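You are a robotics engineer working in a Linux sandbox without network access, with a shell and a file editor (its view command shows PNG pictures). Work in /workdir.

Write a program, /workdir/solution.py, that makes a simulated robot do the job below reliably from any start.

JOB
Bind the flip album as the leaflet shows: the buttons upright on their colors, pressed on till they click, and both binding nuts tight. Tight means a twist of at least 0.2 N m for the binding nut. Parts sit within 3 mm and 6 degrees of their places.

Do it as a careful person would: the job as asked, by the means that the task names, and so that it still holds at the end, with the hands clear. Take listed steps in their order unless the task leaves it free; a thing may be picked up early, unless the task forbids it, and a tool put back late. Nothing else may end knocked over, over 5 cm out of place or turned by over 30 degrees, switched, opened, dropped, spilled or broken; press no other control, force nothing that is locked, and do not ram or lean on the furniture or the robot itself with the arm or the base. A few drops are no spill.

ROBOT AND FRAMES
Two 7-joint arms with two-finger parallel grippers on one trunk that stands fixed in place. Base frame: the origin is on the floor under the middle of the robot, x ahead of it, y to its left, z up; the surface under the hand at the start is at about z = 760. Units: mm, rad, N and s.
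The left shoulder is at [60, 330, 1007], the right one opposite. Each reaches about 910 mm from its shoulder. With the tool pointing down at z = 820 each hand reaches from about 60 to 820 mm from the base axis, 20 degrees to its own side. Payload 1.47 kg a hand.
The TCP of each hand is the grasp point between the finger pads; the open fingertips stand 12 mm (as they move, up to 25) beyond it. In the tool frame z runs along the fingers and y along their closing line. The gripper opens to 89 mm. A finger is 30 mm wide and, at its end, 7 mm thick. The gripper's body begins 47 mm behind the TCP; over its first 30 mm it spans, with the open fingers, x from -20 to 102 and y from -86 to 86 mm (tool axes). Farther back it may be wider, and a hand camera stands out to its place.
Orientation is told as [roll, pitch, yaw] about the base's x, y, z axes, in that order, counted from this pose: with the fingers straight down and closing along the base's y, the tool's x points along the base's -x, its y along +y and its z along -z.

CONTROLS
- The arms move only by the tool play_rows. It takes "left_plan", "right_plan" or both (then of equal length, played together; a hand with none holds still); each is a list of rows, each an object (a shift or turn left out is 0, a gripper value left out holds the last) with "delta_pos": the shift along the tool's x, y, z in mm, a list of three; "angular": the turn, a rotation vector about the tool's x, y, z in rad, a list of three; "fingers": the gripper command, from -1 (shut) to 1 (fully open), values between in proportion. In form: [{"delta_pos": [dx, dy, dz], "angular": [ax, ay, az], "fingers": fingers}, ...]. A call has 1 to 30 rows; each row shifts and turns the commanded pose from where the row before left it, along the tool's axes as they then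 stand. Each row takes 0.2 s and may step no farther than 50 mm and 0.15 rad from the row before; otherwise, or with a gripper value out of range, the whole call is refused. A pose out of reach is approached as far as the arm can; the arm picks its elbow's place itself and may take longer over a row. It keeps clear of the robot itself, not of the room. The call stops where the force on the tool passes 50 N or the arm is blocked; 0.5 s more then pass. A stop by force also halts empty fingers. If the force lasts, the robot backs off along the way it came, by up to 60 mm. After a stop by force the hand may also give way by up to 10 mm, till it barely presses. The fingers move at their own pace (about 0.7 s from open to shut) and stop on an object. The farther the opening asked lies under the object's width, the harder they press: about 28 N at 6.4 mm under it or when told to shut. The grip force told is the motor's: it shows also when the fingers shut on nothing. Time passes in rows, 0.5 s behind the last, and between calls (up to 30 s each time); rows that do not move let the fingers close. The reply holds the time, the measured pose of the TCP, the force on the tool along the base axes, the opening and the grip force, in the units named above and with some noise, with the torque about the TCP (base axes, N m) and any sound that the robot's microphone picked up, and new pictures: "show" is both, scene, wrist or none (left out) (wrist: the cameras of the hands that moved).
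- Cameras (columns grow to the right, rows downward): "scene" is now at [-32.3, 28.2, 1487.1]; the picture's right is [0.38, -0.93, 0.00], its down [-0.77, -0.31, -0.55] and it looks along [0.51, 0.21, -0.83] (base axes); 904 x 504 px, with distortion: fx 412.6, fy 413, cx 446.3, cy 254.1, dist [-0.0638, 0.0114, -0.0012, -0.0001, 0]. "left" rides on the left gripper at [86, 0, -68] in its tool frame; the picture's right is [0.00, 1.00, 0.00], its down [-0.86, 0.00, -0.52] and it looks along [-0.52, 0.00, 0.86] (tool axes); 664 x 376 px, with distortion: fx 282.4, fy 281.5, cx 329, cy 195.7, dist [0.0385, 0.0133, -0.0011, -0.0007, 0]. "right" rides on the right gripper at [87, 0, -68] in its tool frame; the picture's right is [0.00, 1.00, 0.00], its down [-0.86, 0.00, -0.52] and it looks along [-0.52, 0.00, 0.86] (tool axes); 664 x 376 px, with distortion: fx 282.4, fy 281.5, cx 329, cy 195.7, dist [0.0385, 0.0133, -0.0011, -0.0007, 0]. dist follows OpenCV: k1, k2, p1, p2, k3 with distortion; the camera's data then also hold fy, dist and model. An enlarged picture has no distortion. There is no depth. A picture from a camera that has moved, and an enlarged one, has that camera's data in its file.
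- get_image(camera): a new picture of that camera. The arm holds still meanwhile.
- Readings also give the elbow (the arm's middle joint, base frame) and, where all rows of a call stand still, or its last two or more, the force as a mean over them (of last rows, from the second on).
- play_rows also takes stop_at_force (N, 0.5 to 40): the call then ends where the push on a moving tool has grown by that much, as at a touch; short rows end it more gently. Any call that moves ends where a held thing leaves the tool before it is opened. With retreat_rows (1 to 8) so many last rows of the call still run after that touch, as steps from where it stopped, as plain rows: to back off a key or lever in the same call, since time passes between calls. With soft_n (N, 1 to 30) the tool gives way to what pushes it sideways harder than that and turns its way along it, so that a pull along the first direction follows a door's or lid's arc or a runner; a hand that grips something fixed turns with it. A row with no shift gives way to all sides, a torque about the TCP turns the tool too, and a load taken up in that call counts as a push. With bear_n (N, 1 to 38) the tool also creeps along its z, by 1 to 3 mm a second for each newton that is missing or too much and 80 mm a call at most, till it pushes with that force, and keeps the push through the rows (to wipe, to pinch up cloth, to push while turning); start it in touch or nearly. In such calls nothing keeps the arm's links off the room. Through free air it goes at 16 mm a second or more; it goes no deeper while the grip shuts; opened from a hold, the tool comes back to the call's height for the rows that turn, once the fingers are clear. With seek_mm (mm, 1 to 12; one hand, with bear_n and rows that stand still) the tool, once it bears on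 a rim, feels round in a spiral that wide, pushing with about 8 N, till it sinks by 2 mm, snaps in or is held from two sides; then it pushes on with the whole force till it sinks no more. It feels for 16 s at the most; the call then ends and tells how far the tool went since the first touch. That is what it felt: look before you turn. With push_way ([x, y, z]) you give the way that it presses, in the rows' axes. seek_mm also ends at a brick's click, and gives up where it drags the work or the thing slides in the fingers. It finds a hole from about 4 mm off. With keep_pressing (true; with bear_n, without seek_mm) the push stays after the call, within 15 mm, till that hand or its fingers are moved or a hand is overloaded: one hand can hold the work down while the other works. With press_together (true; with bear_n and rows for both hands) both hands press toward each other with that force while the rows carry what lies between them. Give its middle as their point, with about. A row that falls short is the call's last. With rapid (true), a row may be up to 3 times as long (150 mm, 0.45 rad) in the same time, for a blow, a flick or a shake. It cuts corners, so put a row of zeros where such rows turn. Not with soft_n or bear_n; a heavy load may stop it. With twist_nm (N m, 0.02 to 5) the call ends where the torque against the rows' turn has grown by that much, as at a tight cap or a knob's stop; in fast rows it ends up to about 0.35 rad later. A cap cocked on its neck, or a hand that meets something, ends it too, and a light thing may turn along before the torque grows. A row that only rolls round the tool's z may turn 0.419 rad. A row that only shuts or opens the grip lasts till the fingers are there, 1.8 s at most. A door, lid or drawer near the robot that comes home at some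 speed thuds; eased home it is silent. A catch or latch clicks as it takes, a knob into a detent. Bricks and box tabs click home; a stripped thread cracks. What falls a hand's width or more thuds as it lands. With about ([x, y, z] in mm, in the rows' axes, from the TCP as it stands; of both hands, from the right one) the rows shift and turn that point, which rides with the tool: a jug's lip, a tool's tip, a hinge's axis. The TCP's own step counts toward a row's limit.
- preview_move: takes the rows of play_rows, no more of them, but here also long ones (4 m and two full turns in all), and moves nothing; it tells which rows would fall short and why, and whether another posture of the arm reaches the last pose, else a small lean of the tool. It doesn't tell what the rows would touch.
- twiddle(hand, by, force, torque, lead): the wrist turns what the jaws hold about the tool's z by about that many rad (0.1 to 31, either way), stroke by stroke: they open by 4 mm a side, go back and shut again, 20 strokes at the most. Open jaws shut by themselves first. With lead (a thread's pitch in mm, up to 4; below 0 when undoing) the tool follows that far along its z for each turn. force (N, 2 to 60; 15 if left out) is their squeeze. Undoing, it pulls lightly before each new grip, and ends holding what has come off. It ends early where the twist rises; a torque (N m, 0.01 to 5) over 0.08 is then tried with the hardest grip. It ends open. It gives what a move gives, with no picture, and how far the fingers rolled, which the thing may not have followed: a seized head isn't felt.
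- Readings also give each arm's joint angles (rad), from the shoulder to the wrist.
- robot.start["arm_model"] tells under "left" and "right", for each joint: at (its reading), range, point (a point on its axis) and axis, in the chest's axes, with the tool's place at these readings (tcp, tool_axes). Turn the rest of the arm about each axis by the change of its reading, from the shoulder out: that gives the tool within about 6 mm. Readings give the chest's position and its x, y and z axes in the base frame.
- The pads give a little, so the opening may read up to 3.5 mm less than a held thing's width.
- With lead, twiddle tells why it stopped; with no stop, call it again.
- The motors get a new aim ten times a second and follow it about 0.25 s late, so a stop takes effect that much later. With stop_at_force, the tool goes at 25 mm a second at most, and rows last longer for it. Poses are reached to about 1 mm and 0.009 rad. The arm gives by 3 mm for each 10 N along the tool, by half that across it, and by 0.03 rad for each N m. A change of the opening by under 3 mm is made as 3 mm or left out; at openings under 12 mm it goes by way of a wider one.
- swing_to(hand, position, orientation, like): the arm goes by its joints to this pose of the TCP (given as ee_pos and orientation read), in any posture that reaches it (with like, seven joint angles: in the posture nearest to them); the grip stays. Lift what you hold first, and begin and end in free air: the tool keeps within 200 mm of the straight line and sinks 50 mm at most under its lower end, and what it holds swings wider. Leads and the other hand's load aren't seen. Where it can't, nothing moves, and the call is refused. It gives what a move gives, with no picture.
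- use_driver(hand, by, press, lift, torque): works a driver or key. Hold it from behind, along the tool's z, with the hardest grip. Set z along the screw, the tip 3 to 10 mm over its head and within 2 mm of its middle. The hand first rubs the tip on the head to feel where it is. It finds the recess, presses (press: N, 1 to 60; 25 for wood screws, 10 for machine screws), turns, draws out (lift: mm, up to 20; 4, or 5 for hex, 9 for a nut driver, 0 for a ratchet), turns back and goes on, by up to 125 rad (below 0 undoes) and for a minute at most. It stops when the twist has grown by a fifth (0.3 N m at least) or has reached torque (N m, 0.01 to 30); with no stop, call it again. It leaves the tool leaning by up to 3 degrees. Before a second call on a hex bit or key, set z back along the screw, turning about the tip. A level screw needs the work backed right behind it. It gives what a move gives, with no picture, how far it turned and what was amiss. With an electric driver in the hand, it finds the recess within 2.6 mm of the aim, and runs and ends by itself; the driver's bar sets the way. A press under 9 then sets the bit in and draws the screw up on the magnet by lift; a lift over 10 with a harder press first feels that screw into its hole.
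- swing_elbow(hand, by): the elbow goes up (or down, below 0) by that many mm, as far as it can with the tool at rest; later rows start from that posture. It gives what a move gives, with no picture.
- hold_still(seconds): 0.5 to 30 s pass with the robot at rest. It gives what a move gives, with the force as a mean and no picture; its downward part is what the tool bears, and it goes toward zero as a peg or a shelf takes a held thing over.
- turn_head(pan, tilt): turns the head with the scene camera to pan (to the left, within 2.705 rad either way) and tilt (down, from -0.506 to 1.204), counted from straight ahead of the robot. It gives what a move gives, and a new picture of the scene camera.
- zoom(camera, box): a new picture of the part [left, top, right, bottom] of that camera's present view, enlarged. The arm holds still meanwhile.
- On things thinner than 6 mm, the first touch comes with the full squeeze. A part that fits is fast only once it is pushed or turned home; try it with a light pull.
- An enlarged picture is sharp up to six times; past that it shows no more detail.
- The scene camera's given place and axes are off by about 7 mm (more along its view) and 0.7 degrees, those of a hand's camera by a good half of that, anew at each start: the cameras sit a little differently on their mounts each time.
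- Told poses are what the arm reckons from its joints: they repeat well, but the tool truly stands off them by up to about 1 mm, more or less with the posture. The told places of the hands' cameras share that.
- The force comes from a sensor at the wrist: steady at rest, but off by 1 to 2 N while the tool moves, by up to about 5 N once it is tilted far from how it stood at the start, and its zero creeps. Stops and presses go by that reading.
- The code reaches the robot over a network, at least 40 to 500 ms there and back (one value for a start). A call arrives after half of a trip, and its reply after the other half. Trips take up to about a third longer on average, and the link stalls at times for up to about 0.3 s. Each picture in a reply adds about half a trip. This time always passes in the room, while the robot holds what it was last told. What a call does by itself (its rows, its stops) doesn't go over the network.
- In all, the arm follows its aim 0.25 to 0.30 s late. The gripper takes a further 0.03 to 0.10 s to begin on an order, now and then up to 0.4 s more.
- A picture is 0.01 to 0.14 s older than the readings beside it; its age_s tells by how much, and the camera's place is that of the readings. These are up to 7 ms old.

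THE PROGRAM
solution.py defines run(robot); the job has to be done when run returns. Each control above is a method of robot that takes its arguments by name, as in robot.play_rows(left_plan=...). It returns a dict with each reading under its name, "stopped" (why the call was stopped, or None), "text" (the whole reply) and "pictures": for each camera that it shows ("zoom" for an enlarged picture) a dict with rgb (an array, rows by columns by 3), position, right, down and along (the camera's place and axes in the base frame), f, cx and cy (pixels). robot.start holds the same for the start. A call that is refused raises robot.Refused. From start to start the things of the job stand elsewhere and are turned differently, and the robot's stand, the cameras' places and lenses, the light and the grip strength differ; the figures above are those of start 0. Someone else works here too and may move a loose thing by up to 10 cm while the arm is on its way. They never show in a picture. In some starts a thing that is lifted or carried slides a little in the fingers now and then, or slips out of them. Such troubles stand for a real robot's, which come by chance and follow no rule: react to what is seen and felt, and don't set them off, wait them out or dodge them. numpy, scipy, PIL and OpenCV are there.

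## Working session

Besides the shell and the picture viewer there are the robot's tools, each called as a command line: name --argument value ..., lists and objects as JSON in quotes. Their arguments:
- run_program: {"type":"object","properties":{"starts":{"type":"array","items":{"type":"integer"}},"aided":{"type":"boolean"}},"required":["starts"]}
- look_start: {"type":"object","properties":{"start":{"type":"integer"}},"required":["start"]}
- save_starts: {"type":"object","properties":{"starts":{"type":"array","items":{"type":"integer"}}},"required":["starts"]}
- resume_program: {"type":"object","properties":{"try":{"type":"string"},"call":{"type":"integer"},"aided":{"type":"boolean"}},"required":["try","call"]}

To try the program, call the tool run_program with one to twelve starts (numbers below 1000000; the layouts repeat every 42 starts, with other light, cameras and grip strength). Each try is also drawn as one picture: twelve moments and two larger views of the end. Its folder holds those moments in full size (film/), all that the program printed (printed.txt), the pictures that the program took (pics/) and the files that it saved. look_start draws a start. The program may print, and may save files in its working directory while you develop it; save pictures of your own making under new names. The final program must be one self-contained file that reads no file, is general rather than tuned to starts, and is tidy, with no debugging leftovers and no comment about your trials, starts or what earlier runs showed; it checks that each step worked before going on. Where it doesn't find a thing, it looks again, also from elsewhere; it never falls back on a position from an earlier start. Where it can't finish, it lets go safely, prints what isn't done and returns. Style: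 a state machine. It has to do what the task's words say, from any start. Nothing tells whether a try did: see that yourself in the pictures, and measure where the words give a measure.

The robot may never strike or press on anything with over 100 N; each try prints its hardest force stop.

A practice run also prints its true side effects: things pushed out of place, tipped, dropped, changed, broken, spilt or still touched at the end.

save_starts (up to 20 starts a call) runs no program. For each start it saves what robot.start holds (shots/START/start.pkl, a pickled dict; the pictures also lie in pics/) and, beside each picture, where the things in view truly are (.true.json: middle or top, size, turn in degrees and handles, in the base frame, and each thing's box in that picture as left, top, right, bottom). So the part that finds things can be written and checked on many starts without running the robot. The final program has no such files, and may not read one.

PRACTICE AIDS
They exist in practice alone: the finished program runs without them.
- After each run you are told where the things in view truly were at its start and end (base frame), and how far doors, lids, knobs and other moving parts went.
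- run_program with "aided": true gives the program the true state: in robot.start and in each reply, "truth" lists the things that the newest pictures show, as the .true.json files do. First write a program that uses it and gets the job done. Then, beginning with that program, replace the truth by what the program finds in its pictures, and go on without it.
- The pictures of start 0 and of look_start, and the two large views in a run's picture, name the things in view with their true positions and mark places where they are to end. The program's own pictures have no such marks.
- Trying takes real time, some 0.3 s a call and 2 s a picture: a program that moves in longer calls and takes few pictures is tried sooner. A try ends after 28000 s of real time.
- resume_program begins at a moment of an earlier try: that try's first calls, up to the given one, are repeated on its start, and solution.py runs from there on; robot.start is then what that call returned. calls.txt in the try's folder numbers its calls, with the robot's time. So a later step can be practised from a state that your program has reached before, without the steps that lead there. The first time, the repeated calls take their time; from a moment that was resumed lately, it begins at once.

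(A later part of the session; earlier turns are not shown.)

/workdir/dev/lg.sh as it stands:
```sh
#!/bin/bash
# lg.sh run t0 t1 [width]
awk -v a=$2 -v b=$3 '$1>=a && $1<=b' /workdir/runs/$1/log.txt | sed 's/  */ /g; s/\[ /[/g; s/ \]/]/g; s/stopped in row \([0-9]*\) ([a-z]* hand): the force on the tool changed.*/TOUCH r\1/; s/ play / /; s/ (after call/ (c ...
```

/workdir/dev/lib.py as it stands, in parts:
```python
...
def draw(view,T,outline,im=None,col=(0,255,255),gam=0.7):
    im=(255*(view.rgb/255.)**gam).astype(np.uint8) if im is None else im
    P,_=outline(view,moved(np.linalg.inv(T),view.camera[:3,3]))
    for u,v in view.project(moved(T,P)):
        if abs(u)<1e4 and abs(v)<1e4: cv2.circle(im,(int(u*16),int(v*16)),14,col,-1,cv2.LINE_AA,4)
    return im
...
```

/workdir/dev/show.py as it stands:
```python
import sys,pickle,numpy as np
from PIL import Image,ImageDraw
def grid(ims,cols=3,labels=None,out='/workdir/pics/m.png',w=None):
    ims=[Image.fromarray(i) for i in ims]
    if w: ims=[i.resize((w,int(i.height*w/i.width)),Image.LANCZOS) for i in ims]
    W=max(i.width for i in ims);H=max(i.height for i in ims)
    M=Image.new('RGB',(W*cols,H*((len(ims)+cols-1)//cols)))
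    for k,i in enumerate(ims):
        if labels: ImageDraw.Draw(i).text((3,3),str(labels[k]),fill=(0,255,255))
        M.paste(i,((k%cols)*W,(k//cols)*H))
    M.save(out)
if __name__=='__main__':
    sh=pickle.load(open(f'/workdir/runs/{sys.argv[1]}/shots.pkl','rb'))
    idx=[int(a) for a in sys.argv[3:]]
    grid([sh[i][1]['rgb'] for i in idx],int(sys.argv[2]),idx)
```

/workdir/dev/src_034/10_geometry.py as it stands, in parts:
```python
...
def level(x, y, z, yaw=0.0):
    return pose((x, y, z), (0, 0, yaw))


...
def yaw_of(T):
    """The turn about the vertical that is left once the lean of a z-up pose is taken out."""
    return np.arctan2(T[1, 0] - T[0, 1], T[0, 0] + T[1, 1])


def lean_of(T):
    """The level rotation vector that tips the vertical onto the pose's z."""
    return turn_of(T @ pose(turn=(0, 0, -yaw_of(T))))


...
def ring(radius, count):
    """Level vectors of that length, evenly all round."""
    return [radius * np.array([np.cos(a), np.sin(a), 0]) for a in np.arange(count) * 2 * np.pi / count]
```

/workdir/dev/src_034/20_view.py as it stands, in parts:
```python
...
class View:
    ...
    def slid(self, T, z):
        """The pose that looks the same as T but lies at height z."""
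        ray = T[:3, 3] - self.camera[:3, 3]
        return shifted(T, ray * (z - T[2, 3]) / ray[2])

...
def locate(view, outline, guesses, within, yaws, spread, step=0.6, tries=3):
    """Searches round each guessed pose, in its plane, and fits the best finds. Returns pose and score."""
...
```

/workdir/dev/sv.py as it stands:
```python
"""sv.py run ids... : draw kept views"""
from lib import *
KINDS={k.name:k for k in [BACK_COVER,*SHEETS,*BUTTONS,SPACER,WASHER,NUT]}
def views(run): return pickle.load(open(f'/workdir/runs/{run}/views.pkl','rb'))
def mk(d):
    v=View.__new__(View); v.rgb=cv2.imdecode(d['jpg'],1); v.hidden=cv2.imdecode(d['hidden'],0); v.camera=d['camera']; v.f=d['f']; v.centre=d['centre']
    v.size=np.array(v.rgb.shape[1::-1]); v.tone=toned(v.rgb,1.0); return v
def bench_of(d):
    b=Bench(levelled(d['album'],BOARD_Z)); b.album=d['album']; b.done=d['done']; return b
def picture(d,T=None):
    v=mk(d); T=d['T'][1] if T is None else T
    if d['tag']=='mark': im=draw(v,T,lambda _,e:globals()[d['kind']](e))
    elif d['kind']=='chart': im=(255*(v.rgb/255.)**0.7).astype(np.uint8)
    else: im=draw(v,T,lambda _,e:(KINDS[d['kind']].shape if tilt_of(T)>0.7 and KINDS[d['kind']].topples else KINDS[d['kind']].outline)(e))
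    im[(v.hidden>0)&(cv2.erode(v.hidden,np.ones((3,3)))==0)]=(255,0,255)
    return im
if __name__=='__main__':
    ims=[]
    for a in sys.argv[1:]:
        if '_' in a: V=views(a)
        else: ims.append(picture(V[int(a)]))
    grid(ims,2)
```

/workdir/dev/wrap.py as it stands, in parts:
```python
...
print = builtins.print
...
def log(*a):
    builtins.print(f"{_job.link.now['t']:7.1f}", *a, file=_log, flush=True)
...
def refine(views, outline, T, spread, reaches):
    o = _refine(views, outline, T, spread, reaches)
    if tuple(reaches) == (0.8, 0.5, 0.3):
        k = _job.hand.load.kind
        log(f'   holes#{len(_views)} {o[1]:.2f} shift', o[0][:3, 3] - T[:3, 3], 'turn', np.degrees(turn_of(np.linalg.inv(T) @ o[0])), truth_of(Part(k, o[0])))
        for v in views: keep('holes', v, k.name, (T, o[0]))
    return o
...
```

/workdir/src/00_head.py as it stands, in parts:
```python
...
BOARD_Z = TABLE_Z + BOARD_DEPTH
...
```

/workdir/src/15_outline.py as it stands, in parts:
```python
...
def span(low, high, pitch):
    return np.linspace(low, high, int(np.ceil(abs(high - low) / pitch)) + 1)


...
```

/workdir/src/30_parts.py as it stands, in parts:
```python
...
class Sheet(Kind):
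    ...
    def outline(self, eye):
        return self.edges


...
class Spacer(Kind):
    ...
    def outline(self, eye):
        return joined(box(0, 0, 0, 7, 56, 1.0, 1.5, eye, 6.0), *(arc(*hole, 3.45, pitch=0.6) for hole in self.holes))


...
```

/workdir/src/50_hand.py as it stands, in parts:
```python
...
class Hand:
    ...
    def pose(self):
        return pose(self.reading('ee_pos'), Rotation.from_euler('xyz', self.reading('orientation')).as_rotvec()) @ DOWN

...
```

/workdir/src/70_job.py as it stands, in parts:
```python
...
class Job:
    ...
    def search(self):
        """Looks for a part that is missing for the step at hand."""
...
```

```bash
cd /workdir; dev/lg.sh 039_start46 276 345 200; echo; dev/lg.sh 039_start47 181 300 200 | grep -v ' c[0-9]* '
```

```text
 276.1 c166 l 1 [430.7 -90.1 799.8] [0. -0. 1.57] F [0.1 0. -0.1] w 14.1 25.0 
 277.3 c167 l 3 [430.5 -89.9 812.2] [0. -0. 1.57] F [0.2 -0.2 0.] w 14.1 25.5 
 277.3 CARRY step 4 (c 167)
 277.3 DROP spacer 7 of 16
 279.8 c168 l 9 [485.3 92.4 846.4] [-0. 0. 1.57] F [0.3 -0.1 -0.1] w 25.8 0.0 
 279.8 !! SETBACK the spacer slipped out of the fingers
 279.8 RECOVER step 4 (c 168)
 279.8 SEARCH step 4 (c 168)
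 285.3 c169 l 24 [486. 71.4 957.2] [0. 0. -1.58] F [0.1 -0.6 0.1] w 69.5 0.1 q [0.3 0.1 0.2 1.9 -0. 1.1 2.1] 
 285.3 sightings#41 1 of 1 missing []
 285.3 spacer 0.90 [1.45 -174.25 5.13] yaw 0.2 lean [0.9 0.4] tilt 1
 285.3 CHOOSE step 4 (c 170)
 285.3 LOOK step 4 (c 170)
 288.1 c171 l 5 [475.4 34.2 883.] [0. 0.01 -1.58] F [0.3 -0.5 0.2] w 69.5 0.0 
 288.1 measure#42 spacer 0.91 shift [0.12 -0.57 0.25] tilt 1 [475.67 54.3 772.13] yaw 0.2 lean [1.1 0.1] 
 288.1 CHOOSE step 4 (c 172)
 288.1 plan spacer left DRAG gap 0 w 10.0 G [0. 0. 24.81] yaw -0.2 lean [0. 0.] tool [475.67 54.3 796.94] yaw 0.0 lean [0. 0.] goal [483.32 72.77 772.13] yaw 0.2 lean [0. 0.] cpu 2.3
 288.1 DRAG step 4 (c 172)
 297.7 c173 l 30 [475.9 52. 827.7] [0. -0. 0.69] F [0. 0. 0.1] w 9.9 0.0 q [-0.1 0.4 0.8 2.1 -0.4 0.8 -1.6] 
 299.3 c174 l 5 [475.7 54.7 817.3] [0. -0. -0.01] F [-0.1 -0.2 0.] w 9.9 0.1 
 301.5 c175 l 8 3.0 [475.1 54.7 805.2] [0. -0. -0.01] F [0. -0.4 0.] w 9.9 0.1 
 303.8 c176 l 8 3.0 [475.3 54.7 797.1] [0. -0. 0.] F [0. -0.1 0.2] w 9.9 0.1 TOUCH r8
 305.6 c177 l 6 8.0 [483.6 73.2 797.5] [0. -0. 0.] F [0.1 -0.1 0.2] w 9.9 0.1 
 307.0 c178 l 4 [483.5 73.9 827.9] [0. 0. 0.] F [0.3 -0.1 0.2] w 9.9 0.1 
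 307.0 CHOOSE step 4 (c 178)
 307.0 plan spacer left BIND gap 6 w 14 G [0. 0. 19.32] yaw 90.0 lean [0. 0.] tool [483.32 72.77 791.45] yaw 90.2 lean [0. 0.] goal [495.07 230.37 801.71] yaw 0.0 lean [0. 0.] cpu 0.0
 307.0 LOOK step 4 (c 178)
 310.3 c179 l 13 [483. 93. 882.5] [0. 0. 1.58] F [0.3 -0.2 0.2] w 69.9 0.2 q [-0.2 0.2 0.7 2.1 -0.2 0.9 -0.9] 
 310.3 measure#43 spacer 0.63 shift [-8.24 -12.78 -0.88] tilt 1 [475.08 60.04 771.25] yaw 0.3 lean [-1. 0.1] 
 314.0 c181 l 13 [463.4 72.5 882.2] [0. 0. -3.14] F [0.2 -0.3 0.1] w 69.9 0.1 q [0. 0.2 0.6 2.1 -0.1 0.9 0.6] 
 314.0 measure#44 spacer 0.63 shift [-8.32 -13.15 -3.5] tilt 0 [475.01 59.64 768.63] yaw 0.3 lean [-0.4 0.1] 
 314.0 !! SETBACK the spacer is not where it was seen
 314.0 RECOVER step 4 (c 182)
 314.0 SEARCH step 4 (c 182)
 317.8 c183 l 13 [483.3 93.1 956.9] [-0. 0. 1.57] F [-0.1 -0.4 0.1] w 69.9 0.1 q [-0.1 0.1 0.6 2. -0. 1.1 -1.] 
 317.8 sightings#45 1 of 1 missing []
 317.8 spacer 0.83 [1.39 -176.42 6.1] yaw 0.3 lean [-1.6 0.2] tilt 2
 317.8 CHOOSE step 4 (c 184)
 317.8 LOOK step 4 (c 184)
 321.6 c185 l 5 [475.1 71.8 881.6] [-0. 0. 1.57] F [0.3 0.1 -0.1] w 69.9 0.1 
 321.6 measure#46 spacer 0.90 shift [0.22 0.39 -1.01] tilt 0 [475.67 52.87 771.09] yaw 0.2 lean [-0.3 0.] 
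 321.6 CHOOSE step 4 (c 186)
 321.6 plan spacer left DRAG gap 0 w 10.0 G [0. -0. 24.81] yaw -0.2 lean [0. 0.] tool [475.68 52.51 796.9] yaw 0.0 lean [0. 0.] goal [483.33 70.99 772.09] yaw 0.2 lean [0. 0.] cpu 2.2
 321.6 DRAG step 4 (c 186)
 327.7 c187 l 13 [476. 52.6 817.4] [0. 0. -0.] F [0.2 -0.3 0.1] w 9.9 0.0 q [-0.2 0.4 0.8 2.1 -0.5 0.8 -2.2] 
 329.9 c188 l 8 3.0 [475.2 53.1 804.8] [0. 0. -0.01] F [0.1 -0.4 0.4] w 9.9 0.0 
 332.2 c189 l 9 3.0 [476. 52.9 797.] [0. 0. -0.01] F [0.2 0.1 1.4] w 9.9 0.0 TOUCH r9
 333.8 c190 l 5 8.0 [483.2 70.8 796.9] [0. 0. -0.01] F [0.1 -0.4 0.4] w 9.9 0.1 
 335.3 c191 l 4 [482.7 71.1 828.2] [0. 0. -0.01] F [0.2 -0.2 0.1] w 9.9 0.2 
 335.3 CHOOSE step 4 (c 191)
 335.3 plan spacer left BIND gap 6 w 14 G [0. 0. 19.32] yaw 90.0 lean [0. 0.] tool [483.33 70.99 791.41] yaw 90.2 lean [0. 0.] goal [495.07 230.37 801.71] yaw 0.0 lean [0. 0.] cpu 0.0
 335.3 LOOK step 4 (c 191)
 338.6 c192 l 13 [482.7 90.6 882.9] [-0.01 0. 1.58] F [0.1 -0.1 0.] w 70.3 0.0 q [-0.1 0.2 0.7 2.1 -0.2 0.9 -0.9] 
 338.6 measure#47 spacer 0.67 shift [-7.37 -11.25 -4.6] tilt 6 [475.94 60.05 767.47] yaw 0.7 lean [-5.9 -0.4] 
 342.3 c194 l 13 [463.4 71.6 883.] [0. 0.01 3.14] F [0.1 0. 0.3] w 70.3 0.1 q [0.1 0.1 0.5 2.1 -0.1 0.9 0.6] 
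 342.3 measure#48 spacer 0.96 shift [-6.3 -15.51 -1.07] tilt 1 [477.1 55.51 771.02] yaw 0.5 lean [-0.6 1.3] 
 342.3 CHOOSE step 4 (c 195)
 342.3 plan spacer left BIND gap 6 w 14 G [0. 0. 19.32] yaw 90.0 lean [0. 0.] tool [477.47 55.61 791.34] yaw 90.5 lean [0. 0.] goal [495.07 230.37 801.71] yaw 0.0 lean [0. 0.] cpu 0.0
 342.3 PICK step 4 (c 195)

 182.0 CARRY step 2 (c 98)
 182.0 DROP spacer 8 of 27
 184.8 !! SETBACK the spacer slipped out of the fingers
 184.8 RECOVER step 2 (c 99)
 184.8 SEARCH step 2 (c 99)
 188.9 sightings#18 1 of 1 missing []
 188.9 spacer 0.94 [25.83 -234.65 3.19] yaw 50.7 lean [-1.4 -1.2] tilt 2
 188.9 CHOOSE step 2 (c 101)
 188.9 LOOK step 2 (c 101)
 195.0 measure#19 spacer 0.95 shift [0.71 -0.71 -1.66] tilt 1 [651. -155.27 770.28] yaw 50.3 lean [-1.4 -0.1] 
 195.0 CHOOSE step 2 (c 103)
 195.0 plan spacer right BIND gap 12 w 14 G [0. 17.91 20.29] yaw 90.0 lean [-4.6 0.] tool [637.26 -143.23 792.31] yaw 140.3 lean [-2.9 -3.5] goal [645.45 80.53 794.6] yaw -179.5 lean [0. 0.] cpu 1.9
 195.0 PICK step 2 (c 103)
 210.8 !! SETBACK the fingers did not get hold of the spacer
 210.8 RECOVER step 2 (c 109)
 212.2 CHOOSE step 2 (c 110)
 212.2 plan spacer right BIND gap 12 w 14 G [0. 17.91 20.29] yaw 90.0 lean [-4.6 0.] tool [637.26 -143.23 792.31] yaw 140.3 lean [-2.9 -3.5] goal [645.45 80.53 794.6] yaw -179.5 lean [0. 0.] cpu 1.9
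 212.2 LOOK step 2 (c 110)
 215.7 measure#20 spacer 0.12 shift [-15.17 -1.23 -1.28] tilt 2 [635.93 -155.98 770.74] yaw 44.4 lean [1.5 1.5] 
 219.4 measure#21 spacer 0.09 shift [-5.01 -3.29 0.7] tilt 0 [646.03 -157.98 772.73] yaw 48.4 lean [0.2 0.2] 
 219.4 !! SETBACK the spacer is not where it was seen
 219.4 RECOVER step 2 (c 114)
 219.4 SEARCH step 2 (c 114)
 221.8 sightings#22 1 of 1 missing []
 221.8 spacer 0.92 [-50.34 -329.48 -5.24] yaw 2.1 lean [-8.2 8.8] tilt 12
 221.8 CHOOSE step 2 (c 116)
 221.8 LOOK step 2 (c 116)
 225.0 measure#23 spacer 0.81 shift [6.99 8.06 15.01] tilt 8 [579.98 -242.56 775.81] yaw -0.0 lean [0.3 -8.4] 
 225.0 CHOOSE step 2 (c 118)
 225.0 CHOOSE step 2 (c 118)
 225.0 LOOK step 2 (c 118)
 227.3 measure#24 spacer 0.93 shift [-0.46 2.34 4.46] tilt 1 [579.96 -240.24 780.31] yaw -0.1 lean [0.8 0.] 
 227.3 CHOOSE step 2 (c 120)
 227.3 CHOOSE step 2 (c 120)
 227.3 !! SETBACK there is no way to pick up the spacer
 227.3 RECOVER step 2 (c 120)
 227.3 SEARCH step 2 (c 120)
 234.2 sightings#25 0 of 1 missing ['spacer']
 241.1 sightings#26 1 of 1 missing []
 241.1 spacer 0.91 [31.91 -187.95 1.57] yaw 50.6 lean [-0.2 -0.5] tilt 1
 241.1 CHOOSE step 2 (c 129)
 241.1 plan spacer right BIND gap 12 w 14 G [0. 17.91 20.29] yaw 90.0 lean [-4.6 0.] tool [638.48 -96.7 792.36] yaw 140.4 lean [-2.9 -3.5] goal [645.45 80.53 794.6] yaw -179.5 lean [0. 0.] cpu 1.9
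 241.1 LOOK step 2 (c 129)
 253.4 measure#30 spacer 0.92 shift [0.7 0.9 0.13] tilt 1 [652.93 -107.16 772.2] yaw 50.8 lean [-0.6 -0.9] 
 253.4 CHOOSE step 2 (c 131)
 253.4 plan spacer right DRAG gap 0 w 10.0 G [-0. 0. 24.81] yaw 9.2 lean [0. 0.] tool [652.87 -107.1 796.77] yaw 60.0 lean [0. 0.] goal [672.87 -107.1 771.95] yaw 50.8 lean [0. 0.] cpu 3.8
 253.4 DRAG step 2 (c 131)
 269.8 CHOOSE step 2 (c 136)
 269.8 LOOK step 2 (c 136)
 275.2 measure#31 spacer 0.79 shift [-19.41 -1.67 2.47] tilt 7 [653.22 -109.05 774.4] yaw 50.8 lean [5.3 -4.5] 
 275.2 CHOOSE step 2 (c 138)
 275.2 plan spacer right DRAG gap 0 w 10.0 G [3.48 -0.08 25.44] yaw 9.2 lean [0.2 7.] tool [653.58 -108.36 798.58] yaw 60.0 lean [-0. 0.] goal [673.34 -108.64 772.9] yaw 50.8 lean [5.3 -4.5] cpu 3.8
 275.2 DRAG step 2 (c 138)
 289.2 CHOOSE step 2 (c 143)
 289.2 LOOK step 2 (c 143)
 294.3 measure#32 spacer 0.86 shift [-18.15 1.81 -3.06] tilt 3 [655.58 -106.48 769.86] yaw 51.5 lean [-1.4 2.8] 
 294.3 CHOOSE step 2 (c 145)
 294.3 plan spacer right BIND gap 12 w 14 G [-0. -3.7 21.38] yaw 90.0 lean [-10.3 0.] tool [659.22 -109.28 794.62] yaw 141.7 lean [-7.8 -5.3] goal [645.45 80.53 794.6] yaw -179.5 lean [0. 0.] cpu 0.0
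 294.3 PICK step 2 (c 145)
```

```bash
cd /workdir; dev/lg.sh 039_start47 195 213 200; cd dev; python sv.py 039_start47 19 30 039_start48 86 87 039_start51 101 105
```

```text
 195.0 c102 r 5 [650.3 -174.6 882.9] [0. 0. -1.57] F [0.2 0.2 0.5] w 70.0 0.0 
 195.0 measure#19 spacer 0.95 shift [0.71 -0.71 -1.66] tilt 1 [651. -155.27 770.28] yaw 50.3 lean [-1.4 -0.1] 
 195.0 CHOOSE step 2 (c 103)
 195.0 plan spacer right BIND gap 12 w 14 G [0. 17.91 20.29] yaw 90.0 lean [-4.6 0.] tool [637.26 -143.23 792.31] yaw 140.3 lean [-2.9 -3.5] goal [645.45 80.53 794.6] yaw -179.5 lean [0. 0.] cpu 1.9
 195.0 PICK step 2 (c 103)
 201.9 c104 r 18 [637.5 -144. 821.] [-0. 0.08 2.44] F [0.2 -0.4 0.3] w 25.5 0.0 q [0.2 0.6 0.1 1.7 -0.2 0.8 1.2] 
 204.1 c105 r 8 3.0 [637.4 -143.3 812.8] [-0. 0.08 2.45] F [0.3 -0.3 0.3] w 25.5 0.1 
 206.4 c106 r 9 3.0 [637.5 -143.4 802.6] [0.01 0.08 2.45] F [0.4 0.1 0.6] w 25.5 0.2 
 208.8 c107 r 9 3.0 [637.4 -143.1 791.9] [0. 0.08 2.45] F [-0.3 0.4 2.9] w 25.8 0.5 
 209.8 c108 r 1 [637.6 -142.7 791.7] [0. 0.08 2.45] F [0.2 0.9 3.] w 7.5 0.6 
 210.8 c109 r 1 [637.2 -143.7 792.1] [0. 0.08 2.45] F [-0.6 0.4 3.4] w 25.5 0.0 
 210.8 !! SETBACK the fingers did not get hold of the spacer
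 210.8 RECOVER step 2 (c 109)
 212.2 c110 r 4 [637.1 -143.2 817.1] [-0. 0.08 2.45] F [-0.1 0. 0.4] w 25.5 0.1 
 212.2 CHOOSE step 2 (c 110)
 212.2 plan spacer right BIND gap 12 w 14 G [0. 17.91 20.29] yaw 90.0 lean [-4.6 0.] tool [637.26 -143.23 792.31] yaw 140.3 lean [-2.9 -3.5] goal [645.45 80.53 794.6] yaw -179.5 lean [0. 0.] cpu 1.9
 212.2 LOOK step 2 (c 110)
```

View /workdir/pics/m.png

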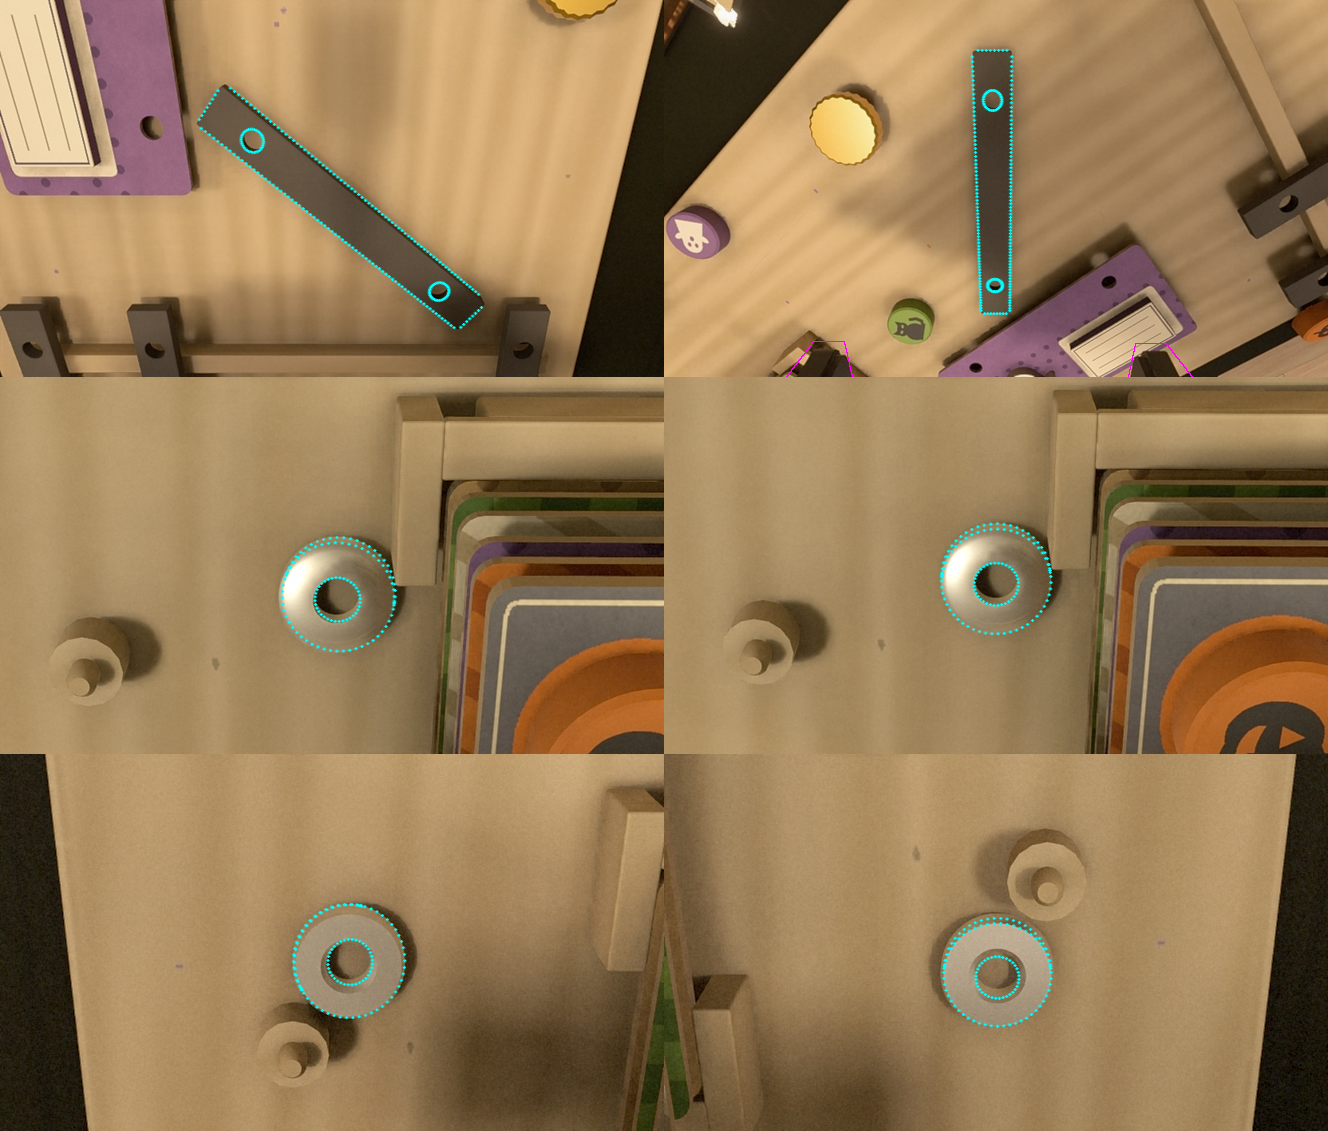

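```bash
cd /workdir; cat > dev/drops.py <<'E'
"""list drops: run, kind, first chart id, hand pose at the drop"""
import sys,glob,re,os
def drops(runs):
    for r in runs:
        for d in sorted(glob.glob(f'/workdir/runs/{r}_start*')):
            L=open(d+'/log.txt').read().split('\n')
            for i,l in enumerate(L):
                m=re.search(r'SETBACK the (.*) slipped out',l)
                if not m: continue
                n=re.findall(r'\[([^\]]*)\]',L[i-1]); p=[float(v) for v in n[0].split()]; o=[float(v) for v in n[1].split()]
                for k in L[i+1:i+12]:
                    s=re.search(r'sightings#(\d+) (\d+)',k)
                    if s: yield os.path.basename(d),m[1],int(s[1]),p,o,int(s[2]); break
if __name__=='__main__':
    for d in drops(sys.argv[1:]): print(d)
E
cat > dev/f1.py <<'E'
from sv import *
from drops import drops
ims=[]
step=float(sys.argv[1]); tries=int(sys.argv[2])
for run,kn,i,p,o,n in drops(['028','034','039']):
    k=KINDS[kn]
    if not isinstance(k,Sheet): continue
    d=views(run)[i]; v=mk(d); t0=time.time()
    yaw=o[2]-np.pi/2 if abs(o[2]-np.pi/2)<1.5 else o[2]+np.pi/2
    base=level(p[0],p[1],BOARD_Z+20,yaw)
    leans=ring(0,1)+ring(0.2,6)+ring(0.4,12)+ring(0.6,12)
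    G=[pose(v.slid(base,BOARD_Z+z)[:3,3],lean)@level(0,0,0,yaw) for lean in leans for z in np.arange(4-80*np.linalg.norm(lean),66+50*np.linalg.norm(lean),15)]
    T,s=locate(v,k.outline,G,70,span(-0.4,0.4,0.07),(6,6,12,0.15,0.15,0.06),step,tries)
    T2,s2=refine([v],lambda _,e:k.outline(e),T,k.spread,(1.6,1.1,0.7,0.55))
    print(run,kn,i,n,len(G),f'{s:.2f} {s2:.2f}',(T2[:3,3]-[p[0],p[1],BOARD_Z]).round(1),np.degrees(lean_of(T2)[:2]).round(),f'yaw {np.degrees(yaw_of(T2)-yaw):.0f} {time.time()-t0:.1f}s',flush=True)
    ims.append(cv2.resize(draw(v,T2,lambda _,e:k.outline(e)),None,fx=0.6,fy=0.6,interpolation=cv2.INTER_AREA))
grid(ims,4)
E
cd dev; export OMP_NUM_THREADS=1; grep -A14 'def grid' lib.py; python f1.py 2.5 12
```

```text
def gridded(v,T,half,res,step=10,gam=0.7):
    im=(255*(v.flattened(T,half,res)[0]/255.)**gam).astype(np.uint8)[::-1,::-1].copy(); ov=im.copy(); H,W=im.shape[:2]
    for x in range(-int(half[0]//step)*step,int(half[0])+1,step):
        r=int(round(H//2-x/res)); cv2.line(ov,(0,r),(W,r),(0,255,255),1); cv2.putText(im,str(x),(0,r),0,0.4,(255,255,255))
    for y in range(-int(half[1]//step)*step,int(half[1])+1,step):
        r=int(round(W//2-y/res)); cv2.line(ov,(r,0),(r,H),(0,255,255),1); cv2.putText(im,str(y),(r,12),0,0.4,(255,255,255))
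    return cv2.addWeighted(im,0.75,ov,0.25,0)
def C0():
    e=np.load('/workdir/dev/e0.npy'); M=MOUNT0.copy(); M[:3,3]=np.array([86.6,0,-67])+e[:3]+[0,0,1.25]; M[:3,:3]=cv2.Rodrigues(e[3:6])[0]@M[:3,:3]
    N=MOUNT0.copy(); N[:3,3]=[86.6,0,-67]
    return np.linalg.inv(N)@M
028_start7 green page 14 0 257 0.80 0.82 [-8.2  5.8 21.2] [ 1. -8.] yaw -13 7.5s
028_start7 purple page 40 1 257 0.77 0.81 [-23.2 -34.2  10.3] [ -3. -14.] yaw -11 7.6s
034_start18 cream page 21 1 257 0.79 0.87 [18.5 33.3 11.5] [  0. -15.] yaw -6 7.7s
039_start45 green page 11 0 257 0.82 0.81 [ 0.9 14.3 13.8] [ -0. -26.] yaw -0 7.6s
039_start46 cream page 27 0 257 0.68 0.69 [16.6 51.2  9. ] [  1. -13.] yaw 0 7.4s
039_start46 orange page 66 1 257 0.86 0.91 [-0.3 49.8 11.8] [1. 3.] yaw -0 7.6s
039_start46 front cover 78 0 257 0.75 0.77 [20.4 44.2 30.3] [-29.  -2.] yaw 1 7.8s
039_start47 green page 11 1 257 0.81 0.80 [-0.1 47.5 11.5] [-3.  4.] yaw 0 8.7s
039_start47 cream page 38 0 257 0.64 0.64 [ 45.2 -26.4  22.5] [ 0. -0.] yaw 0 7.7s
039_start48 green page 11 1 257 0.86 0.87 [-1.  21.3 10.8] [0. 1.] yaw 1 8.2s
039_start50 cream page 27 0 257 0.80 0.77 [15.  48.  20.4] [-9.  5.] yaw -0 7.8s
039_start51 green page 16 1 257 0.82 0.86 [-0.5 37.4 16.5] [-3. -9.] yaw 0 7.8s
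039_start51 orange page 58 1 257 0.83 0.86 [ 0.  44.5 11.5] [-0.  2.] yaw -0 7.9s
039_start51 front cover 70 1 257 0.75 0.87 [20.7 28.2 11.1] [-0.  5.] yaw -0 7.6s
039_start53 green page 11 1 257 0.85 0.86 [-0.4 24.4 10.4] [-0.  1.] yaw -0 8.3s
039_start53 purple page 33 0 257 0.74 0.74 [  0.8 -27.8  23.1] [  2. -37.] yaw 0 8.4s
039_start7 green page 17 1 257 0.76 0.80 [-3.5 46.1 16.3] [-5. -6.] yaw 1 8.9s
039_start7 purple page 43 0 257 0.82 0.80 [ -0.7 -14.9  27.9] [ -0. -25.] yaw -1 8.8s
```

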